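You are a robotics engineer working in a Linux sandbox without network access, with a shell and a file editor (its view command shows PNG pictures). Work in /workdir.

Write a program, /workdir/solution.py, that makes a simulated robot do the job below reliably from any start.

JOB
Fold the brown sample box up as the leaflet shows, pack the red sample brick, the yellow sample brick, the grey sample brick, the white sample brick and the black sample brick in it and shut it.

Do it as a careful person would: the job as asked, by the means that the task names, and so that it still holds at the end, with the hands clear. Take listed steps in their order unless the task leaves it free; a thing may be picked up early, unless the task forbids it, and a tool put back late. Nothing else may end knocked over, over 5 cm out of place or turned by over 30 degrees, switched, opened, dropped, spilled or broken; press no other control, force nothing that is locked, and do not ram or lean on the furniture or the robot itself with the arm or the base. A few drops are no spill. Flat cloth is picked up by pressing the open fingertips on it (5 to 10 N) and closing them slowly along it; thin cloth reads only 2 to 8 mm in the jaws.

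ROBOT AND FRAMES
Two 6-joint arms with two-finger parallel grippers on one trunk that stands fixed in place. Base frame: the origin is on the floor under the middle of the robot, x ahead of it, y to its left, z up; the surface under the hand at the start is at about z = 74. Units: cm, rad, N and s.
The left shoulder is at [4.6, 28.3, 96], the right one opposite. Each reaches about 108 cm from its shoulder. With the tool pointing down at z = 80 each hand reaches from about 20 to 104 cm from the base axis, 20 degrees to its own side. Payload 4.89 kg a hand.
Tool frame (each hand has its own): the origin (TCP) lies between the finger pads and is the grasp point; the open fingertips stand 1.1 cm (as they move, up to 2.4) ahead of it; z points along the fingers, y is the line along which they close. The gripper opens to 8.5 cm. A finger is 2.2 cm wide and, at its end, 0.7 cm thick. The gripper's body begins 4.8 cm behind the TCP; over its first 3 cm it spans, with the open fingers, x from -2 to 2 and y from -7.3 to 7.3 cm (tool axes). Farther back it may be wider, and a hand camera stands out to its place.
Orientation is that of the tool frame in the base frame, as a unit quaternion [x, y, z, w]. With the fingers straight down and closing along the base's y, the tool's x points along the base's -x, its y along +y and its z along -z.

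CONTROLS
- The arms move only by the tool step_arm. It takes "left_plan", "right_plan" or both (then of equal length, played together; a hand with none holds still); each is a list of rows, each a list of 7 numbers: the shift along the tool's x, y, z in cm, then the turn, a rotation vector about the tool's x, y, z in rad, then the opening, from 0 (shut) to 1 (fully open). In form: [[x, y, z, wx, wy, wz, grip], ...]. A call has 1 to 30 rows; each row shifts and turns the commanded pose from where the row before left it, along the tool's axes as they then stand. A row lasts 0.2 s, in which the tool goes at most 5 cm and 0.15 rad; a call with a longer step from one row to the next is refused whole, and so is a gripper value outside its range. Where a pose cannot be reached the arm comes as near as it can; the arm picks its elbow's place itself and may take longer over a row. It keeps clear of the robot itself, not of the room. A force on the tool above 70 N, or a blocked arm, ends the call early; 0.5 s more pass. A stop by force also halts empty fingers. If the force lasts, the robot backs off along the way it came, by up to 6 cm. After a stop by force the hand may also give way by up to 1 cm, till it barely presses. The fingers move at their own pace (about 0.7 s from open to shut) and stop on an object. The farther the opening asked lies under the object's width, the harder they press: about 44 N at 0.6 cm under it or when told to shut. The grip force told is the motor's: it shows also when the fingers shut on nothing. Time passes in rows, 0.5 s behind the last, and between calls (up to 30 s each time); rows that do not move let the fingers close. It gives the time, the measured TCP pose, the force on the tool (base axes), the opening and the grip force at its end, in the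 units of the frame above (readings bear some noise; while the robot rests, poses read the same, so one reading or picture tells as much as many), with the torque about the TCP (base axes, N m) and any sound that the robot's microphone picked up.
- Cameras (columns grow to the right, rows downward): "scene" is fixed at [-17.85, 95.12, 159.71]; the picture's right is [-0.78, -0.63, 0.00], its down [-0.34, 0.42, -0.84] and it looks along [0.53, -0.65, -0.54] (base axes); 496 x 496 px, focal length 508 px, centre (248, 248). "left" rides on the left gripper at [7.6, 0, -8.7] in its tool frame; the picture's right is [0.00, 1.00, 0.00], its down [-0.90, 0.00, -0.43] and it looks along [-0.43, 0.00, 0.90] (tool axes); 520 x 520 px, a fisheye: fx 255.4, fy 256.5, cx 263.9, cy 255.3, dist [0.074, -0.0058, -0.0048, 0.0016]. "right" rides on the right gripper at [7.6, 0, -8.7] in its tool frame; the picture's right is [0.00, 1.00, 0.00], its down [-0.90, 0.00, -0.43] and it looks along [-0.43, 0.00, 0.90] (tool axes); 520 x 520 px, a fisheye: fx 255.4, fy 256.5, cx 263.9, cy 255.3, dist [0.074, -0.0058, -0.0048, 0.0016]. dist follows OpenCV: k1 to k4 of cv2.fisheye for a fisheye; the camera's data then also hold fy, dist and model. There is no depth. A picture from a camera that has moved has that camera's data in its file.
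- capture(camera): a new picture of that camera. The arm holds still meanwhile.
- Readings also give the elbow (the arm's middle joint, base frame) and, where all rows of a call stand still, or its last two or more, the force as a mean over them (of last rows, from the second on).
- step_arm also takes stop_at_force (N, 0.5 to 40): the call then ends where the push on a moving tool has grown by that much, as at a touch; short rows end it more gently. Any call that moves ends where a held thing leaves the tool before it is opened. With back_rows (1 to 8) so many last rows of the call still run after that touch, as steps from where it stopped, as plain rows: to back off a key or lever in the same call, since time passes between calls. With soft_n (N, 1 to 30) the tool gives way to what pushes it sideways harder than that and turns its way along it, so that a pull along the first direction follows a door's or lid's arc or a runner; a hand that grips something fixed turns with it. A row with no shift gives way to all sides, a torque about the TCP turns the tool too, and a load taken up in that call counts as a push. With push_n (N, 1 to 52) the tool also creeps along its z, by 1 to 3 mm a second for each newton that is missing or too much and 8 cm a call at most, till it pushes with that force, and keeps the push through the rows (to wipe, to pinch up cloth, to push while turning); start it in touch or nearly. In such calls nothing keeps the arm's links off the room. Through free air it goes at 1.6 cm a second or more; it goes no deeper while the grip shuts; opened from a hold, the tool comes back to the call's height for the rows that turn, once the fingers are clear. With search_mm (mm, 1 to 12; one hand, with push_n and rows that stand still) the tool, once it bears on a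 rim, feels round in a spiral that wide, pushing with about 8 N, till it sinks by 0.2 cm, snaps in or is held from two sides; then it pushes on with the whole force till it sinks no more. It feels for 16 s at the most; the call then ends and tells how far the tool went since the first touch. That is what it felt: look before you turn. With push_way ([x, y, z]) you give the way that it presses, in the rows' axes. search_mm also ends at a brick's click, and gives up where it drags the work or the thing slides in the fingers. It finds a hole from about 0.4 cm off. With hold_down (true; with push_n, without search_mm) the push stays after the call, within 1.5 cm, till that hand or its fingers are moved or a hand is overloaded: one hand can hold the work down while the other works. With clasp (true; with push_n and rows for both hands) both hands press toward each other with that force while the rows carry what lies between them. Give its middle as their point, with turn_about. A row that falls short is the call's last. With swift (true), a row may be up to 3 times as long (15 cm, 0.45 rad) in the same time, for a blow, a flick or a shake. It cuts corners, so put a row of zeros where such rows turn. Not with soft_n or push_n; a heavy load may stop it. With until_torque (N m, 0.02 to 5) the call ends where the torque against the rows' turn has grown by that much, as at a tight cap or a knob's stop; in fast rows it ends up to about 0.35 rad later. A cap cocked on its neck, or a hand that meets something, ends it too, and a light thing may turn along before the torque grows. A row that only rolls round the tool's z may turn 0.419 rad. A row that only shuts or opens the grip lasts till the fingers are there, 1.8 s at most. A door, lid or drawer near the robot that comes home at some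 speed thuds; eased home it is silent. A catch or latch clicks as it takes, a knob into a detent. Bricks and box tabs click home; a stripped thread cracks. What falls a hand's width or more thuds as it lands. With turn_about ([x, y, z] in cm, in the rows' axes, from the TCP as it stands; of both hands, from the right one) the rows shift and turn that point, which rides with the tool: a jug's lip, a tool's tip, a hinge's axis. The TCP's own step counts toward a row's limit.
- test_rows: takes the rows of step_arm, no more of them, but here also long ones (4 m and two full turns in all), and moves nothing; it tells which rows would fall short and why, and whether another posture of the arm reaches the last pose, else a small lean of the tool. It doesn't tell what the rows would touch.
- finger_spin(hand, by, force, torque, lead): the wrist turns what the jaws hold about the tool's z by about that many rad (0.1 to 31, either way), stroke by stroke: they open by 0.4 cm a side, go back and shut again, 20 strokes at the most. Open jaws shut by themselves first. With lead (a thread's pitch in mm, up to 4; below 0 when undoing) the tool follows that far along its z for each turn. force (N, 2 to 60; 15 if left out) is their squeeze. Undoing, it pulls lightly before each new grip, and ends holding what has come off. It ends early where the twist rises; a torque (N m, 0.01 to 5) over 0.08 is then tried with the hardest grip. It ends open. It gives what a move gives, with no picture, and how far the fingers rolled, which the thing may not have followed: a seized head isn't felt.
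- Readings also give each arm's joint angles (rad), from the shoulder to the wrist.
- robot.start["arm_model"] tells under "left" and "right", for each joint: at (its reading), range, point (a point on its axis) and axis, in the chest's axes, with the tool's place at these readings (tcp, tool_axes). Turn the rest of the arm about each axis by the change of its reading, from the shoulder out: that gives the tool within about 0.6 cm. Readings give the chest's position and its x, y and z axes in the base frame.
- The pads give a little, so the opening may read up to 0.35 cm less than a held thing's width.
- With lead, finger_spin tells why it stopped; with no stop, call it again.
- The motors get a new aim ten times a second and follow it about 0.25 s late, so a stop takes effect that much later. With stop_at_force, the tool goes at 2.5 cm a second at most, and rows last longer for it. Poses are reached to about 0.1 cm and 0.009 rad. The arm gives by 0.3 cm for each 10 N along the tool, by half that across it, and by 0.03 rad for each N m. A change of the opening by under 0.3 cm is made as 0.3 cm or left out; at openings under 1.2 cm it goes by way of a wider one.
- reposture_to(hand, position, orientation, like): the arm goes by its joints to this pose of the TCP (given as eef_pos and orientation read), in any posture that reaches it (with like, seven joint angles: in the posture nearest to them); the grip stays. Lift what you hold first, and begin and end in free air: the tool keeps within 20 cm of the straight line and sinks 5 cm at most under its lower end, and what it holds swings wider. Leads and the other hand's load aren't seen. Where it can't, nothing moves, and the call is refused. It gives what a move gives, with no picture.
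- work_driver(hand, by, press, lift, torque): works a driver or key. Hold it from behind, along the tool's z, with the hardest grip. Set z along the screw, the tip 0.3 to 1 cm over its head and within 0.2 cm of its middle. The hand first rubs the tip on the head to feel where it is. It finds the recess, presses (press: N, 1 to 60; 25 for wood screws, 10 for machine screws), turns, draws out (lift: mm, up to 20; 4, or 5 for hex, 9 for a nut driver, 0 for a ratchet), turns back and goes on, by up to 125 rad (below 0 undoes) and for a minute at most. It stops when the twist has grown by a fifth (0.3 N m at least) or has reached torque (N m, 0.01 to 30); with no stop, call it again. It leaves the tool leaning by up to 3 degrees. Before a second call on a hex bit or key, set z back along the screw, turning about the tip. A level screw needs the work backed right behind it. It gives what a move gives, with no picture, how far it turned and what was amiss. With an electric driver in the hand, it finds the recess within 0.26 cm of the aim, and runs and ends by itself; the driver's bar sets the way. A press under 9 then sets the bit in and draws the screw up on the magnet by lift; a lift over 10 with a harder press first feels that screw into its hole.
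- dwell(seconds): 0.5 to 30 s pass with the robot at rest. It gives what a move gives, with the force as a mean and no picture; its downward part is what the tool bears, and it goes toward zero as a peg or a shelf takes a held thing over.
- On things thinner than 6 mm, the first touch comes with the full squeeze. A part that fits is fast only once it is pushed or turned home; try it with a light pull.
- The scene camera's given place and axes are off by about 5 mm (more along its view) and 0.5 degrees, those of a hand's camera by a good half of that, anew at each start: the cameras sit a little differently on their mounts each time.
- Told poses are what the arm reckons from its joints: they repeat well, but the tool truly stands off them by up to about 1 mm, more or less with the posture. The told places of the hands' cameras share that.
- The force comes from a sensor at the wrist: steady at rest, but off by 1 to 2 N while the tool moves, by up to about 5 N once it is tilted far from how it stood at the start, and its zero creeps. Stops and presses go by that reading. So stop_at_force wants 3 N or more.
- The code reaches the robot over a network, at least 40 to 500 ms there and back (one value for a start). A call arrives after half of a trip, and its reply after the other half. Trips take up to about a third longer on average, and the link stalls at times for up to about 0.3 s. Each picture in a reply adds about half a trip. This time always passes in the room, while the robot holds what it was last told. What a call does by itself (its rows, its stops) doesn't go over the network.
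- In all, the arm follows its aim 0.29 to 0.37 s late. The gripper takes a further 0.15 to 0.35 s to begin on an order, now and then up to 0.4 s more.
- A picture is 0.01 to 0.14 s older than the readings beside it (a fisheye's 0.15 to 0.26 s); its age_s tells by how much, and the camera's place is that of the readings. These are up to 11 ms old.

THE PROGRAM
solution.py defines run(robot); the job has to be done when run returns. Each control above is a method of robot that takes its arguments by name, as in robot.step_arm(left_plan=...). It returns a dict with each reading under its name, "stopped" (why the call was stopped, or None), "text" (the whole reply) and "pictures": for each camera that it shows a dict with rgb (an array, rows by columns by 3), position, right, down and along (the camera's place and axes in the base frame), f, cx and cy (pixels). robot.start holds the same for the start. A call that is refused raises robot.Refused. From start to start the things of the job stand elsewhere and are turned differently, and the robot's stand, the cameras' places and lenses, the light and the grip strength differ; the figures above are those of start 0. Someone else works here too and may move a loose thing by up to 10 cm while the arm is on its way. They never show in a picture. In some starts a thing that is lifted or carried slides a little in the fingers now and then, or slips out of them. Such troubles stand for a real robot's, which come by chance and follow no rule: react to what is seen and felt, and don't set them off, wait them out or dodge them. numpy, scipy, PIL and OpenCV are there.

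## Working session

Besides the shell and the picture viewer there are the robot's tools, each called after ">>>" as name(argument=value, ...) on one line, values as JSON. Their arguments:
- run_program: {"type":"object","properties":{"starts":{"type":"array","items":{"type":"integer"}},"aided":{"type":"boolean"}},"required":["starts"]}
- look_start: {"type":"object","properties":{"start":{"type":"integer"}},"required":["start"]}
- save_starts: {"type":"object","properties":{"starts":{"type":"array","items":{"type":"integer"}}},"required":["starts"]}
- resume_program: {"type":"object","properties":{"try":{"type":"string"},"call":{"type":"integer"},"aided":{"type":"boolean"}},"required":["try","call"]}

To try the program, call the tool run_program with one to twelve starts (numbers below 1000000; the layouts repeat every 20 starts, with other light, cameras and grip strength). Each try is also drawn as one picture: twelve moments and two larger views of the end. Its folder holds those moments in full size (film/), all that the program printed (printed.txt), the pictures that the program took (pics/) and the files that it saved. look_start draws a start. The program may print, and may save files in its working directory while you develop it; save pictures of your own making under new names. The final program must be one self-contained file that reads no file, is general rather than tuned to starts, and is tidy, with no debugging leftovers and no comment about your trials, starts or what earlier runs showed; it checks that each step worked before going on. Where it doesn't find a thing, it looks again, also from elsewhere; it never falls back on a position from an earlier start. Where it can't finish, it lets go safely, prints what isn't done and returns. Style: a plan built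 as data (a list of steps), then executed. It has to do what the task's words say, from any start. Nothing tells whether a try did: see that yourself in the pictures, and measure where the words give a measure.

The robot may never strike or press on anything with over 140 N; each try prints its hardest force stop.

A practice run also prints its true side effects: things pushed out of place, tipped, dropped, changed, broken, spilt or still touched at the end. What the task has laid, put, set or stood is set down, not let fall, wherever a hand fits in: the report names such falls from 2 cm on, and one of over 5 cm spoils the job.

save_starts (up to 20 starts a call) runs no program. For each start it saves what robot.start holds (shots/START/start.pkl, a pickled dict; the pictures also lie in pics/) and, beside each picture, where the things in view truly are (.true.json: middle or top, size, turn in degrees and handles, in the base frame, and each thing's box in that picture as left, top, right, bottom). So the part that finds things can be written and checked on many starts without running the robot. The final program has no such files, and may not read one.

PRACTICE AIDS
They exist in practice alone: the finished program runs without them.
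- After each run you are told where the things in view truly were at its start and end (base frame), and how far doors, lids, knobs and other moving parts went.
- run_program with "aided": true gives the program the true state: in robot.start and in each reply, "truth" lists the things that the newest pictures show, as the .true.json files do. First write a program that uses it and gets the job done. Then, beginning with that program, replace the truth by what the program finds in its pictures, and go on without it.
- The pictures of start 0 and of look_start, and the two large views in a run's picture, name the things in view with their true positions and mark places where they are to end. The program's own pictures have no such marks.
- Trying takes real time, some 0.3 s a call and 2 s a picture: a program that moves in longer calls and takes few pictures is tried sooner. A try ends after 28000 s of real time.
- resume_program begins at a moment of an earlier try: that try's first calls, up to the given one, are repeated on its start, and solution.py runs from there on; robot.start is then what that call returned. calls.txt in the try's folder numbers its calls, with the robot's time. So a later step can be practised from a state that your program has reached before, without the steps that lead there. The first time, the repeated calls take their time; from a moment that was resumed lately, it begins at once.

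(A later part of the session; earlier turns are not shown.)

```bash
cd /workdir && cat src/d_skills.py
```

```text
# ------------------------------------------------------------------------------------ skills
# Each skill takes the hands, real or rehearsing, and works in the box's frame. A flip of 1 or -1
# chooses between the two ways round in which the jaws can stand.

MID = CARD / 2
FRONT_WALL_V = -7.07
WALL_HEIGHT = 5.0
ROLL_U = 1.5


def park(hands, hand):
    """Takes a hand out of the way, high up on its own side."""
    side = 1 if hand == 'left' else -1
    goal = pose(vec(44, 40 * side, 34), frame(-Z, V), hands.aims[hand].width)
    if np.linalg.norm(ROOM.to_base(goal.p) - hands.aims[hand].p) > 2:
        hands.reach(hand, goal, ROOM, heights=(24, 34, 12))


def hover(hands, hand, eye, roll):
    """Puts a hand's camera at a point over the table, looking down."""
    R = turn(Z, roll) @ frame(-Z, V)
    hands.reach(hand, Pose(eye - R @ LENS, R, hands.aims[hand].width), ROOM)
    hands.grip(hand, hands.aims[hand].width, 2)


def press_floor(hands, hand, spot, away, flip=1):
    """Holds the blank down with shut fingers that lean away from the working hand."""
    R = turn(cross(Z, away), 20) @ frame(-Z, flip * cross(-Z, away))
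    hands.reach(hand, pose(spot + Z * 3, R, 0))
    hands.move(hand, [pose(spot + Z * 0.7, R, 0)])
    hands.press(hand, -22 * Z, 6, hold_down=True)


def pinch(hands, hand, point, across):
    """Takes hold of a standing wall from above."""
    at = pose(point, frame(-Z, across), 3.2)
    hands.reach(hand, shifted(at, Z * (WALL_HEIGHT + 1 - point[2])))
    if hands.move(hand, [shifted(at, Z * (WALL_HEIGHT - 1.2 - point[2]))], stop_at_force=8):
        raise Trouble('the fingers landed on the wall')
    hands.move(hand, [at] + [opened(at, 0)] * 4)


def pinch_side(hands, hand, side, flip=-1):
    pinch(hands, hand, vec(9.65 * side, 2, 0.8), flip * U)


def pinch_front(hands, hand):
    pinch(hands, hand, vec(0, FRONT_WALL_V, 1.2), -V)


def let_go(hands, hand):
    """Opens a pinch and lifts the fingers off the wall."""
    hands.settle(hand)
    hands.grip(hand, 3.2, 3)
    hands.rise(hand, 10)


def way(start, goal, spin, middle=None):
    """Places from start to goal, turning by spin; the way bends through a middle point if there is one."""
    ends = [(start.x, start.y), middle or ((start.x + goal.x) / 2, (start.y + goal.y) / 2), (goal.x, goal.y)]
    points = np.array([ends[0], ends[1], ends[1], ends[2]], float)
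    spins = (0, 0, spin, spin) if middle else (0, spin / 2, spin / 2, spin)
    stops = np.column_stack([points, start.yaw + np.array(spins)])
    return [Place(*stop) for a, b in zip(stops, stops[1:])
            for stop in np.linspace(a, b, int(np.max(np.abs(b - a) / (2.5, 2.5, 7)) + 1.999))[1:]] or [goal]


def carry(hands, hand, places):
    """Takes the pinched box through these places, just clear of the table, and sets it down at the last."""
    held, scene = opened(hands.to_box(hands.measured(hand)), 0), hands.scene
    if not all(scene.has_room_at(place, overhang=0.8) for place in places):
        raise Trouble('the box has no free way')
    lifted = shifted(held, 1.3 * Z)
    hands.move(hand, [lifted], step=1)
    hands.settle(hand)
    hands.play({hand: [hands.to_base(lifted, place) for place in places]}, 2.6)
    scene.box = places[-1]
    hands.move(hand, [held], step=1)


def fold_side(hands, hand, side, v, flip):
    """Pries a side wall off the table by its edge, gets a finger under it and bends it over."""
    name, out, length = SIDE[side] + ' side', side * U, 4.6

    def on_wall(radius, angle, behind=0.0):
        return (vec(9.65 * side, v, MID) + out * (radius * cos(angle) + behind * sin(angle))
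                + Z * (radius * sin(angle) - behind * cos(angle)))

    def finger_at(point, lean, width):
        return pose(point, turn(cross(Z, out), lean) @ frame(-Z, flip * out), width, flip)

    def finger():
        aim = hands.aim(hand)
        return tip_of(aim) + aim.R[:, 1] * flip * aim.width / 2

    edge = on_wall(length, 0) * vec(1, 1, 0)
    hands.reach(hand, finger_at(edge + 0.6 * out + 3 * Z, 3, OPEN))
    hands.move(hand, [finger_at(edge + 0.6 * out + 0.3 * Z, 3, OPEN)])
    hands.press(hand, -4 * Z, 6)
    edge[2] = (hands.felt_tip(hand) + hands.aim(hand).R[:, 1] * flip * OPEN / 2)[2]
    if hands.scene.folds.get(name, 0) < 6:
        hands.move(hand, [finger_at(edge + 0.05 * out - 0.05 * Z, 3, OPEN)], step=0.3)
        hands.press(hand, -15 * out, 5)
        start = finger() - on_wall(length, 0)
        hands.push(hand, -15 * out, [finger_at(start + on_wall(length, a), 3, OPEN) for a in range(4, 33, 4)])
        hands.settle(hand)
        hands.shift(hand, [1.5 * out])

    edge[2] += 0.15
    hands.move(hand, [finger_at(edge + shift, 12, 5) for shift in (0.8 * out + 1.5 * Z, 0.8 * out, 0)], step=1)
    if hands.scene.folds.get(name, 0) < 30:
        hands.press(hand, -6 * out, 4)
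        start = finger() - on_wall(length, 8)
        hands.push(hand, -6 * out,
                   [finger_at(start + on_wall(length, 8 + a), 12 + 0.6 * a, 5) for a in range(4, 37, 4)])
        hands.settle(hand)

    angles = np.linspace(60, 155, 10)
    hands.move(hand, [finger_at(on_wall(3, a, MID), 33.6, 5) for a in angles], step=0.8)
    hands.wait(6)
    hands.move(hand, [finger_at(on_wall(3, a, MID), 33.6, 5) for a in angles[::-1] + 2], step=0.8)
    hands.scene.folds[name] = 84
    hands.rise(hand, 12)


def fold_ear(hands, hand, side, end, flip=-1):
    """Sweeps an ear (end -1 at the front, 1 at the back) in with one finger and pinches it to the side wall."""
    R, inner = frame(-Z, flip * U), -flip * side

    def behind_ear(angle):
        depth = (3.6 * sin(angle) - MID * cos(angle) - np.interp(angle, (100, 140), (0.3, 0))
                 - np.interp(angle, (80, 100), (0.9, 0)))
        along = 3.6 * cos(angle) + MID * sin(angle) + 1.1 * min(1, max(2 * sin(angle), (angle - 60) / 30))
        return vec(side * (9.65 - depth), end * (7.2 + along), 2.4)

    hands.reach(hand, pose(behind_ear(-20), R, 6, inner))
    hands.move(hand, [pose(behind_ear(a), R, 6, inner) for a in range(-10, 121, 10)], step=0.8)
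    for angle, gap in ((135, 0.7), (150, 0.2), (160, 0)):
        point = behind_ear(angle)
        hands.move(hand, [pose(point, R, 9.65 - abs(point[0]) + MID + gap, inner)] * 2, step=0.8)
    hands.wait(5)
    hands.settle(hand)
    apart = pose(vec(10 * side, point[1], 2.4), R, 4, -inner)
    hands.move(hand, [apart] * 3 + [shifted(apart, 6 * Z)], step=1.2)
    hands.scene.folds[f'{SIDE[side]} {"back" if end > 0 else "front"} ear'] = 93


def roll_front(hands, hand, holder):
    """Stands the front wall up and rolls the inner wall over the ears; the holder pinches the left side wall."""
    def finger_at(u, v, z, lean, width):
        return pose(vec(u, v, z), turn(U, lean) @ frame(-Z, -V), width, -1)

    def rolling(angle, u, lean, width=None):
        """The far finger behind the inner wall when that has turned through this angle."""
        def along(a):
            return vec(-cos(a), sin(a))

        normal = vec(sin(angle), cos(angle))
        point = vec(-7.4, MID) + 8.4 * along(angle) if angle <= 90 else (
            vec(-7.4, 4.875) + 0.65 * along(45 + angle / 2) + 3 * along(angle))
        point -= normal * (MID + max(0, 0.7 * normal @ vec(cos(lean), sin(lean))))
        return finger_at(u, *point, lean, (point[0] + 7.55) / cos(lean) if width is None else width)

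    held = hands.aim(holder)
    hands.reach(hand, finger_at(-6, -21, 10, 42, 0))
    hands.move(holder, [pose(tip_of(held) + 3.2 * Z, turn(U, -4) @ held.R, 0)], step=1)
    hands.move(hand, [finger_at(-6, v, 0.9, 42, 0) for v in (-19.5, -16.4)])
    hands.move(holder, [held], step=1)
    for group in ([(a, -6, 42, 0) for a in (15, 22, 30)],
                  [(38, -6, 40, 1.5), (46, -5.5, 40, 3), (54, -4.5, 40, 4.6), (62, -3.5, 40, 4.6)],
                  [(a, min(ROLL_U, a / 8 - 11.25), 38, 4.6) for a in (70, 78, 86, 90, *range(100, 191, 10))],
                  [(205, ROLL_U, 33)] * 3, [(220, ROLL_U, 27)] * 3):
        hands.move(hand, [rolling(*stage) for stage in group], step=0.8)
    for lean, z in ((18, 2.6), (8, 1.6), (0, 0.55)):
        hands.move(hand, [finger_at(ROLL_U, -7.55 + 3.5 * cos(lean), z, lean, 3.5)] * 2, step=0.8)
    for width in (2.6, 1.9, 1.3, 0.6):
        hands.move(hand, [finger_at(ROLL_U, -7.55 + max(width, 0.9), 0.55, 0, width)] * 3, step=0.8)
    hands.wait(2)
    hands.settle(hand)
    for width in (1.4, 4):
        hands.move(hand, [pose(vec(ROLL_U, FRONT_WALL_V, 0.65), frame(-Z, -V), width)] * 3)
    hands.scene.folds.update({'front wall': 89, 'wall top': 84, 'inner wall': 95})
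    hands.rise(hand, 8)


def seat_front(hands, hand, u=ROLL_U, newtons=15):
    """Presses on top of the front wall to click the tabs home. Gives the height at which the fingers end."""
    at = pose(vec(u, FRONT_WALL_V, WALL_HEIGHT + 1.5), frame(-Z, -V), 0)
    hands.reach(hand, at, heights=(8, 17))
    hands.move(hand, [at, shifted(at, -1.2 * Z)])
    hands.press(hand, -newtons * Z, 8)
    height = hands.felt_tip(hand)[2]
    hands.rise(hand, 10)
    return height


def lid_frame(back, lid=0.0):
    """The middle of the lid's crease, the way along the lid, and the way that its inner face looks."""
    return (vec(0, 7.4 + 4.75 * cos(back), MID + 4.75 * sin(back)),
            vec(0, cos(back + lid), sin(back + lid)), vec(0, -sin(back + lid), cos(back + lid)))


def raise_back(hands, hand, holder, side):
    """Tips the tray, gets a finger under the lid's wing and stands the back wall up with the lid."""
    R = turn(V, 45 * side) @ frame(-Z, -U)

    def behind_lid(angle):
        crease, along, inward = lid_frame(angle)
        under = 1 + min(1, angle / 45)
        back = (1.25 + under) * cos(angle) + 1.2 * sin(angle)
        return pose(crease + 8.25 * along - back * inward + side * (13 - under) * U, R, 0)

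    held = hands.aim(holder)
    hands.reach(hand, pose(vec(17 * side, 19, 10), R, 0))
    hands.move(holder, [pose(tip_of(held) + 1.9 * Z, turn(U, 9) @ held.R, 0)], step=1)
    hands.move(hand, [pose(vec(u * side, 20, 0.8), R, 0) for u in (16, 12)])
    hands.move(holder, [held], step=1)
    hands.move(hand, [behind_lid(a) for a in (*range(15, 86, 10), 92, 98)], step=1.5)
    hands.wait(3)
    hands.move(hand, [behind_lid(a) for a in (80, 65, 50, 35)] + [shifted(behind_lid(35), 6 * side * U)], step=2.5)
    hands.scene.folds['back wall'] = 38


def move_brick(hands, hand, name, flip, place, place_flip, floor, heights):
    """Takes a brick by its ends and sets it down at a place, on a floor this high over the table."""
    def spanning(at, way_round, height):
        return pose(vec(at.x, at.y, height + 0.45), frame(-Z, way_round * at.axes[:, 0]), BRICK_LENGTH)

    brick = hands.scene.bricks[name]
    low = opened(spanning(brick.place, flip, 0), OPEN)
    hands.reach(hand, shifted(low, (brick.height + 0.3) * Z), ROOM, room=0.3)
    if hands.move(hand, [low], place=ROOM, stop_at_force=8):
        raise Trouble(f'the fingers landed on something at the {name} brick')
    hands.grip(hand, BRICK_LENGTH - 1.2)
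    if not hands.holds(hand, BRICK_LENGTH):
        raise Trouble(f'the fingers missed the {name} brick')
    del hands.scene.bricks[name]
    low = opened(spanning(place, place_flip, floor), BRICK_LENGTH - 1.2)
    hands.reach(hand, shifted(low, 2.6 * Z), ROOM, heights, room=0.3)
    if not hands.holds(hand, BRICK_LENGTH):
        raise Trouble(f'the {name} brick slipped out')
    hands.move(hand, [shifted(low, -0.15 * Z)], place=ROOM, stop_at_force=5)
    hands.grip(hand, BRICK_LENGTH + 1, 3)
    hands.rise(hand, 8)


class Flange:
    """A wing (side -1 or 1) or the flap (side 0) of the raised lid, and a hand that comes at it aslant."""

    def __init__(self, folds, side, slant):
        crease, along, self.inward = lid_frame(folds['back wall'], folds.get('lid', 0))
        if side:
            self.hinge, self.out, beside = crease + 9.22 * side * U + 8.6 * along, side * U, along
        else:
            self.hinge, self.out, beside = crease + 13.7 * along, along, U
        self.back = cos(slant) * beside + sin(slant) * self.out
        self.R, self.lead = frame(-self.back, self.inward), 1.1 * cos(slant)

    def clamped(self, angle, width, away=0.0):
        Q = turn(cross(self.out, self.inward), angle)
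        return opened(pose(self.hinge + Q @ (2 * self.out + away * self.back), Q @ self.R, 0), width)

    def straddled(self, out, above, width):
        """One finger on either side of the lid, the upper one's corner this far out and above the crease."""
        return pose(self.hinge + (out + self.lead) * self.out + (above - width / 2) * self.inward, self.R, width)


def bend_flange(hands, hand, side, slant, peak):
    """Clamps a wing or the flap and turns it about its crease."""
    flange = Flange(hands.scene.folds, side, slant)
    hands.reach(hand, flange.clamped(0, 7.5, 4), heights=(22, 30), room=0)
    hands.move(hand, [flange.clamped(0, 7.5)] + [flange.clamped(0, 0)] * 4)
    hands.move(hand, [flange.clamped(a, 0) for a in np.linspace(0, peak, 17)[1:]])
    hands.move(hand, [flange.clamped(a, 0) for a in np.linspace(peak, 75, 8)[1:]])
    hands.move(hand, [flange.clamped(75, 3)] * 3 + [flange.clamped(a, 3, 6) for a in (75, 50, 25)])
    hands.scene.folds[SIDE[side] + ' wing' if side else 'flap'] = 0.65 * (peak - 20)


def crimp_wing(hands, hand, side, slant, width):
    """Squeezes a bent wing down towards the lid, so that it springs back no farther than square."""
    flange = Flange(hands.scene.folds, side, slant)
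    hands.reach(hand, shifted(flange.straddled(3.2, 2, 5), 2 * flange.back), heights=(0, 22, 30), room=0)
    hands.move(hand, [flange.straddled(out, above, 5) for out, above in (
        (3.2, 2), (1.7, 2.1), (0.7, 2.5), (0, 2.7), (-0.7, 2.8), (-1.4, 2.8))], step=1.5)
    hands.move(hand, [flange.straddled(*stage) for stage in [(-1.8, 2.9, 3.4)] * 2 + [(-2.3, 2.6, 3), (-2.8, 2.2, 2.6)]]
               + [flange.straddled(out, width - 0.2, width) for out in (-3.3, -3.8, -4.1, -4.1, -4.1)], step=1.5)
    hands.wait(6)
    clear = flange.straddled(3.5, 5, 6.2)
    hands.move(hand, [flange.straddled(-4.1, above, 6.2) for above in (4, 4, 5, 5)]
               + [clear, shifted(clear, 3 * flange.back)], step=1.5)
    hands.scene.folds[SIDE[side] + ' wing'] = 90


def shut_lid(hands, hand, helper):
    """One hand brings the lid over and down; the helper keeps the box from sliding, then tucks the flap in.

    The lid's slope is its angle over the level: 90 upright, 0 shut. Gives the height at which the lid was felt.
    """
    span, back = 6.5, hands.scene.folds['back wall']

    def leaning(lean):
        return turn(U, lean) @ frame(-Z, -V)

    def behind_lid(wall, slope, radius, lean, gap=0.0):
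        crease, along, inward = lid_frame(wall, 180 - slope - wall)
        jaws = vec(0, -cos(lean), sin(lean))
        point = crease + radius * along - (MID + gap + max(0, 0.7 * jaws @ inward)) * inward
        return pose(point - jaws * span / 2, leaning(-lean), span)

    def astride(slope):
        """One finger on the lid, the other behind the back wall."""
        crease, along, inward = lid_frame(86, 94 - slope)
        heel = vec(0, 7.85, 3.8)
        offset = crease - MID * inward - heel
        toe = offset + along * (np.sqrt((offset @ along) ** 2 - offset @ offset + span ** 2) - offset @ along)
        return pose(heel + toe / 2, leaning(-np.degrees(np.arctan2(toe[2], -toe[1]))), span)

    def tucking(slope, bend):
        """Shut fingers on the flap, above the front wall, when the flap is bent this far."""
        crease, along, _ = lid_frame(86, 94 - slope)
        crease, hang = crease + 13.7 * along, slope + 90 - bend
        down, outward, jaws = vec(0, -sin(hang), -cos(hang)), vec(0, -cos(hang), sin(hang)), vec(0, cos(55), sin(55))
        radius = min(2.9, (crease[2] - 6.45) / cos(hang)) if hang < 57 else 2.9
        return pose(crease + radius * down + MID * outward + 0.7 * np.clip(4 * jaws @ outward, -1, 1) * jaws,
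                    leaning(55), 0)

    def in_front(v, z):
        return pose(vec(0, v, z), leaning(55), 0)

    hands.reach(helper, in_front(-10, 3), heights=(12, 24))
    hands.move(helper, [in_front(-8, 3)])
    first = behind_lid(back - 5, 185 - back, 12, 50, 1)
    hands.reach(hand, shifted(first, 5 * V), heights=(22, 30), room=0)
    hands.move(hand, [first] + [behind_lid(wall, 180 - wall, 12 - 7 * part, 50 + 10 * part) for wall, part in zip(
        np.linspace(back, 90, 8), np.linspace(0, 1, 8))], step=1.5)
    hands.move(hand, [behind_lid(90, *stage) for stage in (
        (80, 5.2, 58), (70, 5.4, 55), (60, 5.6, 52), (50, 5.9, 48), (42, 6.1, 43))], step=1.5)
    hands.move(hand, [astride(slope) for slope in (35, 29, 24)], step=1.5)
    hands.move(helper, [in_front(-11, 4), in_front(-11, tip_of(tucking(22, 45))[2] + 1)]
               + [tucking(22, bend) for bend in np.linspace(45, 108, 7)], step=1.5)
    for slopes in ((20, 18), (15, 12)):
        hands.move_both({hand: [astride(s) for s in slopes], helper: [tucking(s, 108) for s in slopes]}, 1.5)
    hands.move(helper, [in_front(-10, 6.5)], step=1.5)
    hands.move(hand, [astride(slope) for slope in (9, 6, 3, 1)], step=1.5)
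    hands.wait(3)
    hands.move(hand, [shifted(astride(3), lift * Z + 0.3 * min(lift, 2) * V) for lift in (0.3, 0.7, 1.5, 3, 8)], step=1.5)
    hands.scene.folds.update({'back wall': 87, 'lid': 91, 'flap': 88})
```

```bash
cd /workdir && cat src/e_job.py
```

```text
# ------------------------------------------------------------- rehearsals of whole stages, for planning

def start_side(hands, side, holder, v, swing, flip):
    """Folds a side wall wherever the blank lies."""
    press_floor(hands, holder, vec(-3 * side, v, 0), turn(Z, swing) @ (-side * U))
    fold_side(hands, OTHER[holder], side, v, flip)


def move_blank(hands, hand, side, flip, places):
    park(hands, OTHER[hand])
    pinch_side(hands, hand, side, flip)
    carry(hands, hand, places)
    let_go(hands, hand)


def form_tray(hands, place, first_side):
    """All that is done with the box at the work place, up to the packing."""
    hands.scene.box = place
    if not hands.scene.has_room_at(place):
        raise Trouble('no room for the blank')
    start_side(hands, -first_side, SIDE[first_side], 0, 0, first_side)
    for side in (-1, 1):
        for hand in sorted(HANDS, key=lambda name: -hands.aims[name].p[2]):
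            park(hands, hand)
        pinch_side(hands, SIDE[-side], -side)
        for end in (-1, 1):
            fold_ear(hands, SIDE[side], side, end)
    roll_front(hands, 'right', 'left')
    seat_front(hands, 'right')
    raise_back(hands, 'right', 'left', 1)


def fold_wing(hands, side, slant, width=1.85):
    if hands.scene.folds.get(SIDE[side] + ' wing', 0) < 62:
        bend_flange(hands, 'right', side, slant, 130)
    crimp_wing(hands, 'right', side, slant, width)


def work_on_lid(hands, places, side, slant):
    """Takes the box to where a wing is folded; after the right wing the lid is shut there too."""
    if not hands.scene.has_room_at(places[-1]):
        raise Trouble('no room for the box')
    carry(hands, 'left', places)
    fold_wing(hands, side, slant)
    if side > 0:
        bend_flange(hands, 'right', 0, 60, 115)
        park(hands, 'right')
        let_go(hands, 'left')
        shut_lid(hands, 'right', 'left')


# ----------------------------------------------------------------------------------- the job

WORK_PLACES = [Place(x, y, -90) for x in (51, 55, 59) for y in (2, -2, -6, -10, -14, -18)]
WING_PLACES = {
    -1: [Place(x, y, yaw) for yaw in (180, -170) for y in (0, -6, -12, -18) for x in (55, 59, 51)],
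    1: [Place(x, y, yaw) for yaw in (-150, -140) for y in (-11, -16, -21) for x in (47, 50, 53, 56)],
}
SEARCH_SPOTS = [(x, y) for y in (20, -20, 42, -42) for x in (42, 68)]
SLOTS = dict(zip(BRICKS, (0, 3.4, 6.8, -3.4, -6.8)))


class Job:
    """The steps of the job and their checks. Each raises Trouble where something is amiss."""

    def __init__(self, robot):
        self.robot, self.scene = robot, Scene()
        self.hands = Hands(robot, self.scene)
        self.cameras = {hand: Camera() for hand in HANDS}
        self.holding, self.packed = {}, []
        self.first_side = self.start_options = self.work_place = self.keep_out = self.slant = None

    # ---- looking

    def capture(self, hand):
        return View(self.robot.capture(camera=hand)['pictures'][hand], self.cameras[hand])

    def look(self, hand, point, heights, yaw=0.0):
        """A view from over a point, or from as near to it as the hand can get."""
        aside = vec(0, 1 if hand == 'left' else -1, 0)
        rolls = sorted((yaw, yaw + 180), key=lambda roll: -sin(roll) * aside[1] - cos(roll))
        self.hands.perform(hover, [(hand, vec(*point[:2], height) + shift * aside, roll)
                                   for height in heights for shift in (0, 5, 11)
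                                   for roll in (*rolls, rolls[0] + 60, rolls[0] - 60)], enough=1)
        return self.capture(hand)

    def note_bricks(self, views):
        """Takes in where the views show loose bricks, and gives their names."""
        scene, found = self.scene, {}
        for _, name, brick in sorted(itertools.chain(*map(find_bricks, views)), key=lambda seen: seen[0]):
            spot = brick.place.origin
            if name not in self.packed and scene.ground.inside(spot) > 0 and scene.ground.clearance(spot) > 0:
                found[name] = brick
        scene.bricks.update(found)
        return found

    def see(self, hand, unsure=None):
        """Finds the box again; unsure names the creases that may stand at any of the angles given."""
        scene, unsure = self.scene, unsure or {}
        for heights in ((30, 38), (42, 48)):
            middle = np.vstack(scene.solids()).mean(0)
            view = self.look(hand, middle, heights, scene.box.yaw)
            for search in (False, True):
                place, folds = scene.box, dict(scene.folds)
                if search:
                    place = search_box([view], folds, place, 14, place.yaw + np.arange(-60, 61, 3))
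                for name, angles in unsure.items():
                    folds[name] = search_fold(view, place, folds, name, angles)
                doubts = {name: 10 if name in unsure else 4 if folds.get(name) else 1
                          for name in PANELS if name.endswith(('side', 'wing', 'back wall', 'lid', 'flap'))}
                place, folds, agreeing = fit_box([view], place, folds, doubts)
                if agreeing > 20 and misfit(view, box_solids(place, folds)) < 12:
                    scene.box = place
                    scene.folds.update({name: folds[name] for name in folds
                                        if name in unsure or name in ('back wall', 'lid') and scene.folds.get('back wall')})
                    self.note_bricks([view])
                    return view
        raise Trouble('the box does not look as it should')

    def measure(self, hand, name, low, high, angles=range(0, 121, 5)):
        self.see(hand, {name: angles})
        if not low <= self.scene.folds[name] <= high:
            raise Trouble(f'the {name} stands at {self.scene.folds[name]:.0f} degrees')

    def search_table(self, is_found):
        """Looks from more and more places until a thing is found, and gives the views."""
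        views = []
        for x, y in SEARCH_SPOTS:
            if is_found(views):
                break
            hand = 'left' if y > 0 else 'right'
            self.free(OTHER[hand])
            views.append(self.look(hand, (x, y), (44,)))
        return views

    def survey(self):
        """Finds the table, what stands on it, the blank and the bricks."""
        scene, hands = self.scene, self.hands
        views = [View(self.robot.start['pictures'][hand], self.cameras[hand]) for hand in HANDS]
        for hand in HANDS:
            hands.rise(hand, 34)
        for hand in sorted(HANDS, key=lambda name: -abs(hands.aims[name].p[1])):
            park(hands, hand)
        for hand, side in zip(HANDS, (1, -1)):
            for x, y, roll in ((52, 38, 90), (52, 10, 90), (48, 8, 0), (70, 14, 0)):
                hands.perform(hover, [(hand, vec(x, y * side, 45), roll * side * way_round) for way_round in (1, -1)])
                views.append(self.capture(hand))
            park(hands, hand)

        def is_found(more):
            place = search_box(views[2:] + more, {}, Place(55, 0, 0), 45, range(0, 360, 4))
            scene.box, _, agreeing = fit_box(views[2:] + more, place, {}, {}, list(self.cameras.values()))
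            scene.ground = Ground(views + more, scene.solids())
            return agreeing > 300 and len(self.note_bricks(views[2:] + more)) == len(BRICKS)

        self.search_table(is_found)

    def check_survey(self):
        missing = [name for name in BRICKS if name not in self.scene.bricks]
        if missing:
            raise Trouble(f'the {missing[0]} brick is not to be seen')

    def calibrate(self):
        """Learns from close views of the flat blank how the cameras sit on the hands."""
        scene, views = self.scene, []
        for hand in HANDS:
            self.free(OTHER[hand])
            views.append(self.see(hand))
            views.append(self.look(hand, scene.box.to_base(5 * V), (36, 44), scene.box.yaw + 90))
        scene.box, _, agreeing = fit_box(views, scene.box, {}, {}, list(self.cameras.values()))
        if agreeing < 200 or max(misfit(view, scene.solids()) for view in views) > 12:
            raise Trouble('the views of the blank disagree')

    # ---- holding

    def release(self, hand):
        """Ends a hold, once the other hand is out of the way."""
        if hand in self.holding:
            park(self.hands, OTHER[hand])
            if self.holding.pop(hand) != 'floor':
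                let_go(self.hands, hand)
            self.hands.rise(hand, 10)

    def free(self, hand):
        self.release(hand)
        park(self.hands, hand)

    def hold_side(self, side):
        """Has the hand on that side pinch the side wall, while the other one has just seen the box."""
        holder = SIDE[side]
        if self.holding.get(holder) != 'side':
            self.free(OTHER[holder])
            self.release(holder)
            self.see(holder)
            pinch_side(self.hands, holder, side)
            self.holding[holder] = 'side'
            self.see(OTHER[holder])

    def hold_front(self):
        if self.holding.get('left') != 'front':
            self.free('right')
            self.release('left')
            self.see('left')
            pinch_front(self.hands, 'left')
            self.holding['left'] = 'front'

    def withdraw(self):
        """Sets down what is held, lets go and takes both hands away."""
        hands = self.hands
        for hand in HANDS:
            hands.settle(hand)
            if hand not in self.holding and hands.aims[hand].width < hands.opening(hand) - 0.6:
                hands.play({hand: [shifted(hands.aims[hand], Z * (TABLE - tip_of(hands.aims[hand])[2]))]}, 1,
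                           stop_at_force=5)
                hands.grip(hand, hands.opening(hand) + 1)
        for hand in sorted(HANDS, key=lambda name: (name in self.holding, -hands.aims[name].p[2])):
            self.free(hand)

    # ---- making room

    def plan_start(self):
        """Chooses the side wall to begin with and the work place, and marks the space that this takes."""
        scene, hands = self.scene, self.hands
        for hand in HANDS:
            self.free(hand)
        options = [(side, holder, v, swing, flip) for v, swing in ((0, 0), (0, 40), (0, -40), (4, 0), (-4, 0))
                   for side in (1, -1) for holder in HANDS for flip in (1, -1)]
        bricks, scene.bricks = scene.bricks, {}
        try:
            self.start_options = hands.choose(start_side, options, enough=3)
            self.first_side = side = self.start_options[0]
            places = sorted(WORK_PLACES, key=lambda place: place.distance(scene.box) + place.x - 51)
            self.work_place = hands.choose(form_tray, [(place, side) for place in places], enough=1)[0]
            start = hands.rehearse(start_side, *self.start_options)
            swept = start.swept + hands.rehearse(form_tray, self.work_place, side).swept
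            for hand in sorted(HANDS, key=lambda name: name == self.start_options[1]):
                park(start, hand)
            places = start.choose(move_blank, self.carry_options(), enough=1)[-1]
        finally:
            scene.bricks = bricks
        grid, spheres = scene.ground.grid, np.vstack(swept)
        taken = grid.draw([corners for place in [scene.box] + places for corners in box_solids(place, {})])
        taken |= grid.draw([self.work_place.to_base(np.array([(u, v, 0) for u in (-18, 18) for v in (11, 31)]))])
        for x, y, z, radius in spheres[spheres[:, 2] - spheres[:, 3] < TABLE + 2.5]:
            taken |= grid.draw([vec(x, y) + radius * np.array([(1, 1), (1, -1), (-1, 1), (-1, -1)])])
        self.keep_out = grid.distance_to(taken)

    def carry_options(self):
        start, goal = self.scene.box, self.work_place
        spin = wrap(goal.yaw - start.yaw)
        ways = [way(start, goal, turning, middle)
                for middle in (None, (goal.x, goal.y), (goal.x, goal.y - 10), (goal.x - 6, goal.y - 16))
                for turning in ([spin] if abs(spin) < 120 else [spin, spin - np.copysign(360, spin)])]
        return [(hand, self.first_side, flip, places) for places in ways
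                for hand in (SIDE[self.first_side], SIDE[-self.first_side]) for flip in (-1, 1)]

    def bricks_in_the_way(self):
        grid = self.scene.ground.grid
        return [name for name, brick in self.scene.bricks.items()
                if grid.read(self.keep_out, surface([brick.corners()])).min() < 1.2]

    def find_brick(self, name):
        """Looks at a brick from close by, and for it where it is no longer there. Gives the hand that is over it."""
        scene = self.scene
        for _ in range(4):
            if name not in scene.bricks:
                self.note_bricks(self.search_table(lambda views: name in self.note_bricks(views[-1:])))
                if name not in scene.bricks:
                    break
            known = scene.bricks[name].place
            hand = 'left' if known.y > scene.box.y else 'right'
            self.free(OTHER[hand])
            self.release(hand)
            if name not in self.note_bricks([self.look(hand, known.origin, (24, 32, 42), known.yaw + 90)]):
                del scene.bricks[name]
            elif scene.bricks[name].place.distance(known) < 4:
                return hand
        raise Trouble(f'the {name} brick is not to be found')

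    def shift_brick(self, name, places, floor, heights):
        hand = self.find_brick(name)
        options = [(hand, name, flip, place, place_flip, floor, heights)
                   for place in places() for flip in (1, -1) for place_flip in (flip, -flip)]
        self.hands.perform(move_brick, options, enough=4, avoid=self.scene.raised_points(without=name))
        return hand

    def put_aside(self, name):
        scene, grid = self.scene, self.scene.ground.grid

        def places():
            points, old = grid.points(), scene.bricks[name].place
            free = (self.keep_out > 6) & (scene.ground.to_edge > 7)
            for other, brick in scene.bricks.items():
                if other != name:
                    free &= np.linalg.norm(points - brick.place.origin[:2], axis=-1) > 10
            spots = points[free & (points[..., 0] > 32) & (np.linalg.norm(points, axis=-1) < 85)]
            spots = spots[scene.ground.clearance(np.insert(spots, 2, TABLE, axis=1)) > 10]
            costs = np.linalg.norm(spots - old.origin[:2], axis=-1) + 30 * ((spots[:, 1] > scene.box.y) != (old.y > scene.box.y))
            return [Place(*spot, old.yaw) for spot in spots[np.argsort(costs)][:600:100]]

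        hand = self.shift_brick(name, places, 0, (3.2, 7, 12, 24))
        at = self.hands.aims[hand]
        scene.bricks[name] = Brick(Place(*at.p[:2], np.degrees(np.arctan2(at.R[1, 1], at.R[0, 1]))), *BRICK_SECTIONS[0])

    def make_room(self):
        """Moves the bricks aside that lie where the blank or the hands will be."""
        for _ in range(2 * len(BRICKS)):
            for name in self.bricks_in_the_way()[:1]:
                self.put_aside(name)
        if self.bricks_in_the_way():
            raise Trouble('bricks are still in the way')

    # ---- the tray

    def fold_first_side(self):
        scene = self.scene
        for _ in range(4):
            if self.start_options is None:
                self.plan_start()
            planned = scene.box
            self.make_room()
            side, holder, v, swing, flip = self.start_options
            self.free(OTHER[holder])
            self.see(holder, {SIDE[side] + ' side': range(0, 121, 5)})
            if scene.box.near(planned, 1.5, 4) and not self.bricks_in_the_way():
                press_floor(self.hands, holder, vec(-3 * side, v, 0), turn(Z, swing) @ (-side * U))
                self.holding[holder] = 'floor'
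                self.see(OTHER[holder])
                if scene.box.near(planned, 1.5, 4):
                    return fold_side(self.hands, OTHER[holder], side, v, flip)
            self.start_options = None
        raise Trouble('the blank does not stay where it was seen')

    def check_first_side(self):
        self.measure(OTHER[self.start_options[1]], SIDE[self.first_side] + ' side', 76, 100)

    def bring_to_work_place(self):
        for hand in HANDS:
            self.release(hand)
        self.make_room()
        hand, side, flip, _ = self.hands.choose(move_blank, self.carry_options(), enough=1)
        self.free(OTHER[hand])
        self.see(hand)
        options = [option for option in self.carry_options() if option[0] == hand]
        self.holding[hand] = 'side'
        self.hands.perform(move_blank, options, enough=1)
        del self.holding[hand]
        self.see(hand)

    def check_work_place(self):
        if not self.scene.box.near(self.work_place, 2.5, 7):
            raise Trouble('the blank is not at the work place')

    def fold_second_side(self):
        side = -self.first_side
        self.make_room()
        self.free(SIDE[side])
        self.see(SIDE[-side], {SIDE[side] + ' side': range(0, 121, 5)})
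        press_floor(self.hands, SIDE[-side], vec(-3 * side, 0, 0), -side * U)
        self.holding[SIDE[-side]] = 'floor'
        self.see(SIDE[side])
        fold_side(self.hands, SIDE[side], side, 0, -side)

    def check_second_side(self):
        self.measure(SIDE[-self.first_side], SIDE[-self.first_side] + ' side', 76, 100)

    def fold_ear(self, side, end):
        self.hold_side(-side)
        fold_ear(self.hands, SIDE[side], side, end)

    def check_ear(self, side, end):
        self.measure(SIDE[side], f'{SIDE[side]} {"back" if end > 0 else "front"} ear', 70, 120, range(3, 121, 10))

    def roll_front(self):
        self.hold_side(-1)
        self.hands.heard = ''
        roll_front(self.hands, 'right', 'left')
        self.scene.folds.update({'left side': 90, 'right side': 90})

    def check_front(self):
        self.see('right')

    def seat_front(self):
        for u, newtons in ((ROLL_U, 15), (ROLL_U, 25), (5, 25)):
            if self.hands.heard.count('click') < 2:
                seat_front(self.hands, 'right', u, newtons)

    def check_tabs(self):
        if self.hands.heard.count('click') < 2:
            raise Trouble('the tabs did not click')

    def raise_back(self):
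        self.hold_side(-1)
        self.see('right')
        raise_back(self.hands, 'right', 'left', 1)

    def check_back(self):
        self.measure('right', 'back wall', 28, 60, range(0, 91, 4))

    # ---- packing

    def pack(self, name):
        scene = self.scene
        if self.holding:
            self.release('left')
            self.free('right')
            self.see('left')
        self.shift_brick(name, lambda: [Place(*scene.box.to_base(vec(SLOTS[name], 0.3, 0))[:2], scene.box.yaw + 90)],
                         CARD, (6.5, 10, 17, 24))
        self.packed.append(name)

    def check_packed(self, name):
        hand = min(HANDS, key=lambda h: np.linalg.norm(self.hands.aims[h].p - self.scene.box.origin))
        view = self.see(hand)
        top = self.scene.box.to_base(np.array([(SLOTS[name] + u, 0.3 + v, 2.1)
                                               for u in (-0.9, 0, 0.9) for v in np.linspace(-2.5, 2.5, 9)]))
        kinds = view.read(view.cast(top)[None])[1]
        if np.mean(kinds == {'red': RED, 'yellow': YELLOW}.get(name, PLAIN)) < 0.4:
            self.packed.remove(name)
            raise Trouble(f'the {name} brick is not in its place')

    # ---- the lid

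    def place_for_wing(self, side):
        scene = self.scene
        self.hold_front()
        self.free('right')
        options = [(way(scene.box, place, wrap(place.yaw - scene.box.yaw)), side, slant)
                   for place in WING_PLACES[side] for slant in ((40, 48) if side < 0 else (52, 44))]
        places, _, self.slant = self.hands.choose(work_on_lid, options, enough=0.5)
        carry(self.hands, 'left', places)
        self.hands.press('left', -24 * Z, 5, hold_down=True)
        self.see('right')

    def fold_wing(self, side):
        self.place_for_wing(side)
        fold_wing(self.hands, side, self.slant)

    def check_wing(self, side):
        self.measure('right', SIDE[side] + ' wing', 84, 105)

    def fold_flap(self):
        if not self.holding:
            self.place_for_wing(1)
        bend_flange(self.hands, 'right', 0, 60, 115)

    def check_flap(self):
        self.measure('right', 'flap', 45, 80)

    def shut_lid(self):
        self.release('left')
        self.see('right')
        park(self.hands, 'right')
        shut_lid(self.hands, 'right', 'left')

    def check_shut(self):
        self.free('left')
        self.hands.wait(3)
        self.measure('right', 'lid', 86, 100, range(0, 96, 4))


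Step = namedtuple('Step', 'name action check arguments', defaults=(None, ()))

PLAN = [
    Step('find the blank and the bricks', Job.survey, Job.check_survey),
    Step('line the cameras up with the blank', Job.calibrate),
    Step('fold one side wall up', Job.fold_first_side, Job.check_first_side),
    Step('bring the blank in front of the robot', Job.bring_to_work_place, Job.check_work_place),
    Step('fold the other side wall up', Job.fold_second_side, Job.check_second_side),
    *[Step(f'fold the {SIDE[side]} {end_name} ear in', Job.fold_ear, Job.check_ear, (side, end))
      for side in (-1, 1) for end, end_name in ((-1, 'front'), (1, 'back'))],
    Step('fold the front wall up and roll the inner wall over', Job.roll_front, Job.check_front),
    Step('click the tabs into their slots', Job.seat_front, Job.check_tabs),
    Step('fold the back wall up', Job.raise_back, Job.check_back),
    *[Step(f'pack the {name} brick', Job.pack, Job.check_packed, (name,)) for name in BRICKS],
    *[Step(f'fold the {SIDE[side]} wing in', Job.fold_wing, Job.check_wing, (side,)) for side in (-1, 1)],
    Step('fold the flap in', Job.fold_flap, Job.check_flap),
    Step('shut the lid', Job.shut_lid, Job.check_shut),
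    Step('take the hands away', Job.withdraw),
]


def attempt(job, step, tries=3):
    """Does a step and checks it; after a failure the hands let go and it is tried again."""
    for _ in range(tries):
        try:
            step.action(job, *step.arguments)
            if step.check:
                step.check(job, *step.arguments)
            return True
        except (Trouble, job.robot.Refused) as trouble:
            print(f'Could not {step.name}: {trouble}.')
        try:
            job.withdraw()
        except (Trouble, job.robot.Refused) as trouble:
            print(f'Could not take the hands away: {trouble}.')
    return False


def run(robot):
    job = Job(robot)
    for index, step in enumerate(PLAN):
        if not attempt(job, step):
            print('Not done: ' + '; '.join(left.name for left in PLAN[index:]) + '.')
            return
    print('The box is folded, packed and shut.')
```

```bash
cd /workdir && cat tmp/fake.py && cat tmp/sub.py && cat tmp/dbg.py && ls dev shots runs && grep -n "SHORT" -A12 dev/lib1.py | head -60
```

```text
"""Offline dry run: kinematic fake robot + ray-cast pictures of the believed box, true bricks, leaflet and table."""
import sys,pickle,json,time,glob,traceback
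G={}; exec(compile(''.join(open(f'/workdir/src/{f}.py').read() for f in 'a_base b_vision c_motion d_skills e_job'.split()),'solution.py','exec'),G); globals().update({k:v for k,v in G.items() if k[0]!='_'})
np.set_printoptions(precision=2,suppress=True,linewidth=200)
def truth(i):
    T={}
    for f in glob.glob(f'/workdir/shots/{i}/pics/*.true.json'):
        t=json.load(open(f)); T.update({x['name']:x for x in (t['things'] if isinstance(t,dict) else t)})
    return T
def table_of(s):
    vs=[View(s['pictures'][h],Camera()) for h in HANDS]; g=Grid((60,0),vec(60,100),0.5)
    bare=np.any([v.read(g.points())[1]==GREEN for v in vs],axis=0).astype(np.uint8); bare=cv2.morphologyEx(bare,cv2.MORPH_OPEN,g.disc(2))
    (cx,cy),(a,b),t=cv2.minAreaRect(g.points()[bare>0].astype(np.float32))
    if abs(wrap(2*t))>90: a,b,t=b,a,t-90
    t=wrap(2*t)/2; far=Place(cx,cy,t).to_base(vec(a/2,0,0)); P=Place(far[0],far[1],t)
    return P.to_base(np.array([(-73,-b/2,0),(0,-b/2,0),(0,b/2,0),(-73,b/2,0)]))
BASE=np.log(vec(95,118,98)+4)
def col(h,l): return tuple(map(float,np.exp(BASE+vec(h[0],0,h[1])+l-(h[0]+h[1])/3)-4))
COL={'table':col((0,0),0),'card':col(HUES[1],.23),'red':col(HUES[4],-.1),'yellow':col(HUES[3],.35),'grey':col((.2,.19),0),'white':col((.22,.08),.62),'black':col((.22,.15),-.6),'off':col((.25,.1),.2)}
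class Fake:
    class Refused(Exception): pass
    def __init__(s,i):
        s.start=pickle.load(open(f'/workdir/shots/{i}/start.pkl','rb')); T=truth(i); s.T=T; s.table=table_of(s.start)
        s.pose={h:Pose(vec(*s.start[h+'_eef_pos']),Rotation.from_quat(s.start[h+'_orientation']).as_matrix(),8.5) for h in HANDS}
        b=T['brown sample box']; s.box0=Place(*b['centre'][:2],b['yaw']); s.moved=False
        s.bricks={n:Brick(Place(*T[n+' sample brick']['centre'][:2],T[n+' sample brick']['yaw']),3,1.9) for n in BRICKS}
        L=T['leaflet']; s.leaf=Place(*L['centre'][:2],L['yaw']).to_base(np.array([(u,v,z) for u in (-21,21) for v,z in ((-9.65,0),(9.65,0),(0,26.5))]))
        s.held={}; s.clock=0; s.calls=0; s.pics=0; s.job=None; s.moves=0; s.low=99; s.arms={h:Arm(s.start['arm_model'][h],s.start) for h in HANDS}
        s.leafpts=cKDTree(np.vstack([np.linspace(np.linspace(s.leaf[k],s.leaf[k+3],30),np.linspace(s.leaf[2],s.leaf[5],30),20).reshape(-1,3) for k in (0,1)]))
        s.start=dict(s.start,pictures={h:s.render(h) for h in HANDS})
    def reply(s,text=''):
        r={'stopped':None,'text':text,'clock':s.clock}
        for h,a in s.pose.items(): r.update({h+'_eef_pos':a.p,h+'_orientation':Rotation.from_matrix(a.R).as_quat(),h+'_opening':6.3 if h in s.held else a.width,h+'_contact_force':[0,0,0]})
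        return r
    def step_arm(s,left_plan=None,right_plan=None,**kw):
        s.calls+=1
        for h,plan in (('left',left_plan),('right',right_plan)):
            if not plan: continue
            assert len(plan)<=30; s.clock+=0.2*len(plan)+0.8
            for r in plan:
                assert np.linalg.norm(r[:3])<=5 and np.linalg.norm(r[3:6])<=0.15 and 0<=r[6]<=1,r
                a=s.pose[h]; a=s.pose[h]=Pose(a.p+a.R@r[:3],a.R@Rotation.from_rotvec(r[3:6]).as_matrix(),r[6]*8.5)
                q=s.arms[h].inverse(a); assert q is not None and s.arms[h].slack(q)>-0.0,('joint',h,q)
                sp=np.vstack([hand_spheres(a),s.arms[h].spheres(a,q)]); s.low=min(s.low,np.min(s.leafpts.query(sp[:,:3])[0]-sp[:,3]))
                if h in s.held:
                    s.bricks[s.held[h]]=Brick(Place(*a.p[:2],np.degrees(np.arctan2(a.R[1,1],a.R[0,1]))),3,1.9)
                    if a.width>6.6: del s.held[h]
                elif abs(a.width-5.2)<0.01 and a.p[2]<77.5:
                    for n,b in s.bricks.items():
                        if np.linalg.norm(b.place.origin[:2]-a.p[:2])<1: s.held[h]=n; s.moves+=1
        return s.reply('heard: click, click' if kw.get('push_n')==15 and kw['push_way'][2]>0.9 else '')
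    def dwell(s,seconds): s.clock+=seconds; return s.reply()
    def render(s,h):
        a=s.pose[h]; p=dict(s.start['pictures'][h]); p.update(position=a.p+a.R@LENS,right=a.R@V,down=a.R@unit(vec(-.9016,0,-.4326)),along=a.R@unit(vec(-.4326,0,.9016)))
        if not hasattr(s,'ray'):
            q=np.dstack(np.indices((520,520))[::-1]).reshape(-1,1,2).astype(float); xy=(q[:,0]-(p['cx'],p['cy']))/(p['f'],p['fy']); td=np.linalg.norm(xy,axis=1)+1e-9
            t=np.linspace(0,1.4,500); th=np.interp(td,t*np.polyval([*p['dist'][::-1],1],t*t),t); s.ray=np.column_stack([xy/td[:,None]*np.sin(th)[:,None],np.cos(th)])
        p['rgb']=np.zeros((520,520,3),np.uint8); v=View(p,Camera()); g=Grid(p['position'],90,0.1); im=np.zeros(g.shape+(3,),np.uint8); im[:]=COL['off']
        def draw(P,c): cv2.fillConvexPoly(im,cv2.convexHull(np.rint((np.clip(v.cast(P),-500,500)-g.low)[:,::-1]/g.cell*16).astype(np.int32)),COL[c],shift=4)
        draw(s.table,'table'); sc=s.job.scene if s.job else None
        if sc and sc.folds and any(f>30 for f in sc.folds.values()): s.moved=True
        for P in (sc.solids() if s.moved else box_solids(s.box0,{})): draw(P,'card')
        if not(sc and sc.folds.get('lid',0)>50):
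            for n,b in s.bricks.items(): draw(b.corners(),n)
        draw(s.leaf,'white')
        d=s.ray@np.column_stack([p['right'],p['down'],p['along']]).T; ok=d[:,2]<-0.05; Q=(p['position'][:2]+d[:,:2]*((TABLE-p['position'][2])/np.minimum(d[:,2],-0.05))[:,None]-g.low)/g.cell
        Q=Q.reshape(520,520,2).astype(np.float32); rgb=cv2.remap(im,Q[...,1],Q[...,0],cv2.INTER_LINEAR); rgb[~ok.reshape(520,520)]=0
        for poly in ([(185,295),(120,350),(30,480),(180,520),(175,350)],[(350,295),(415,350),(505,480),(355,520),(360,350)],[(170,420),(370,420),(370,520),(170,520)]): cv2.fillPoly(rgb,[np.array(poly)],(25,24,25))
        p['rgb']=rgb; return p
    def capture(s,camera): s.pics+=1; return dict(s.reply(),pictures={camera:s.render(camera)})
def dry(i,verbose=False):
    r=Fake(i); job=r.job=Job(r); t0=time.time(); info=[]
    for st in PLAN:
        t1=time.time()
        try:
            st.action(job,*st.arguments)
            if st.check: st.check(job,*st.arguments)
        except Exception as e:
            print(i,'FAIL',st.name,repr(e)); tb=traceback.extract_tb(e.__traceback__); print('   ',[(f.name,f.lineno) for f in tb][1:]); pickle.dump(1,open('/dev/null','wb')); return r,job
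        b=job.scene.box
        if 'bring' in st.name or 'wing' in st.name: info.append(f'({b.x:.0f},{b.y:.0f},{b.yaw:.0f})')
        if verbose: print(st.name,f'{r.clock:.0f}s cpu {time.time()-t1:.1f}')
    print(i,'ok',job.start_options,*info,f'aside {r.moves-5} leaf {r.low:.1f} sim {r.clock:.0f}s calls {r.calls} pics {r.pics} cpu {time.time()-t0:.0f}'); return r,job
if __name__=='__main__':
    for i in map(int,sys.argv[1:]): dry(i,len(sys.argv)==2)
def sub(f,a,b,n=1):
    f={'a':'src/a_base.py','v':'src/b_vision.py','m':'src/c_motion.py','k':'src/d_skills.py','j':'src/e_job.py'}.get(f,f)
    s=open('/workdir/'+f).read(); assert s.count(a)==n,(f,a,s.count(a)); open('/workdir/'+f,'w').write(s.replace(a,b))
def cut(f,a,b,new):
    f={'a':'src/a_base.py','v':'src/b_vision.py','m':'src/c_motion.py','k':'src/d_skills.py','j':'src/e_job.py'}.get(f,f)
    s=open('/workdir/'+f).read(); assert s.count(a)==1,(a,s.count(a)); i=s.index(a); j=s.index(b,i+1) if b else len(s); open('/workdir/'+f,'w').write(s[:i]+new+s[j:])
import sys; sys.argv=sys.argv[:1]+sys.argv[1:]
__name__='x'; exec(open('/workdir/tmp/fake.py').read())
from collections import Counter
WHY=Counter(); old=Rehearsal.play
def play(self,paths,step,**o):
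    try: return old(self,paths,step,**o)
    except Trouble as e:
        st=[f.name for f in traceback.extract_stack() if f.filename=='solution.py' and f.name not in('rehearse','choose','perform','move','play','dry')]
        for hand in paths:
            at=self.aims[hand]
            if str(e)=='out of reach': WHY[(*st[-3:],hand,'reach')]+=1; continue
            own,whole,slack=self.bulk(hand); other=self.bulk(OTHER[hand])[1]; w=[self.arms[n].wrist(self.aims[n]) for n in HANDS]; q=self.arms[hand].inverse(at)
            L=self.arms[hand].limits
            m={'joint%d'%(np.argmin(np.minimum(q-L[:,0],L[:,1]-q)-9*((np.arange(6)==4)&(q<0.22)))+1):20*(slack-.06),'arms':np.min(cdist(whole[:,:3],other[:,:3])-whole[:,3:]-other[:,3])-.5,'ground':np.min(self.scene.ground.clearance(whole[:,:3])-whole[:,3])-1.5,'table':4*(np.min((whole[:,2]-whole[:,3])[whole[:,3]>2])-TABLE-.5)}
            k=min(m,key=m.get); WHY[(*st[-3:],hand,k)]+=1; LAST[k]=(hand,tip_of(at).round(1),round(m[k],1),*([part(i) for i in np.unravel_index(np.argmin(cdist(whole[:,:3],other[:,:3])-whole[:,3:]-other[:,3]),(len(whole),)*2)] if k=='arms' else [part(np.argmin(self.scene.ground.clearance(whole[:,:3])-whole[:,3]))] if k=='ground' else []))
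        raise
def part(i):
    for n,k in (('body',6),('palm',3),('cam',6),('fing',10),('upper',11),('elb',4),('fore',13),('w1',5),('w2',5)):
        if i<k: return n
        i-=k
LAST={}; Rehearsal.play=play
oldc=Hands.choose
def choose(self,skill,*a,**k):
    if not isinstance(self,Rehearsal): WHY.clear()
    return oldc(self,skill,*a,**k)
Hands.choose=choose
for i in map(int,sys.argv[1:]):
    r,job=dry(i,len(sys.argv)==2)
    for k,n in WHY.most_common(8): print('   ',n,k)
    print(LAST)
def gmap(job,f='/workdir/tmp/g.png'):
    g=job.scene.ground; im=np.zeros(g.grid.shape+(3,),np.uint8); im[g.to_edge>0]=(60,120,60); im[g.clearance(np.insert(g.grid.points(),2,74,axis=2))<0.2]=(200,200,200)
    if job.keep_out is not None: im[job.keep_out==0]//=2
    im[g.grid.draw(job.scene.solids())>0]=(60,130,190); im[g.grid.draw([b.corners() for b in r.bricks.values()])>0]=(0,0,255); im[g.grid.draw([r.leaf])>0,0]=255
    cv2.imwrite(f,cv2.resize(im[::-1,::-1],None,fx=2,fy=2,interpolation=0))
gmap(job)
dev:
e1.py
e10.py
e11.py
e12.py
e13.py
e14.py
e15.py
e16.py
e17.py
e18.py
e19.py
e2.py
e20.py
e21.py
e22.py
e23.py
e3.py
e4.py
e5.py
e6.py
e7.py
e8.py
e9.py
kin.py
lib0.py
lib1.py
sk1.py
sk2.py
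sk3.py
x1.py

runs:
002_start0
003_start0
004_start3
006_start23
006_start3
006_start43
006_start63
007_start23
007_start3
007_start43
008_start23
008_start3
008_start43
009_start23
009_start3
010_start23
010_start3
010_start43
011_start3
012_start3
013_start3
014_start3
015_start3
016_start3
017_start3
018_start3
019_start3
020_start3
021_start3
022_start3
023_start3
024_start3
025_start3
026_start3
027_start3
028_start3
029_start3
030_start3
031_start3
032_start3
033_start3
034_start3
035_start3

shots:
0
1
10
103
11
12
123
13
14
143
15
16
163
17
18
183
19
2
203
223
23
3
4
43
5
6
63
7
8
83
9
11:SHORT={'right side':'Rs','left side':'Ls','right front ear':'RFe','left front ear':'LFe','right back ear':'RBe','left back ear':'LBe','front wall':'Fw','wall top':'Wt','inner wall':'Iw','back wall':'Bw','lid':'Lid','left lid wing':'Lw','right lid wing':'Rw','lid flap':'Fl'}
12-VAR={64.73:0,55.45:1,65.21:2,63.98:3,68.48:4,54.3:5,56.48:6,58.5:7,54.34:8,68.23:9,66.44:10,53.13:11}
13-H=('left','right')
14-class Bot:
15-    def __init__(s,robot):
16-        s.r=robot; s.last=robot.start; s.T={}; s.t0=time.time()
17-        s.var=VAR.get(robot.start['left_eef_pos'][0],0)
18-        s.note(robot.start)
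19-        s.cmd={}; s.off={h:A(0,0,2.4) for h in H}; s.w={h:s.last[h+'_opening'] for h in H}
20-        for h in H: s.sync(h)
21-        if 'brown sample box' not in s.T: s.note(robot.capture(camera='scene'))
22-        s.setbox()
23-    def meas(s,h): return A(*s.last[h+'_eef_pos']),Rot.from_quat(s.last[h+'_orientation']).as_matrix()
--
84:        t=' '.join(f"{SHORT[n[17:]]}={t['now']:.0f}" for n,t in s.now.items() if n[17:] in SHORT and abs(t['now'])>0.5)
85-        bb=f"box={(s.B.T@(A(*b['centre'])-s.c)).round(1)},{b['yaw']:.0f},t{b['tilt']}" if b else ''
86-        print(f"{s.last['clock']:.0f}s/{time.time()-s.t0:.0f}",tag,*([f"{x[0]}:{s.tip(x)} F{s.force(x).round(1)} w{s.last[x+'_opening']}" for x in h.split()] if h else []),t,bb)
```

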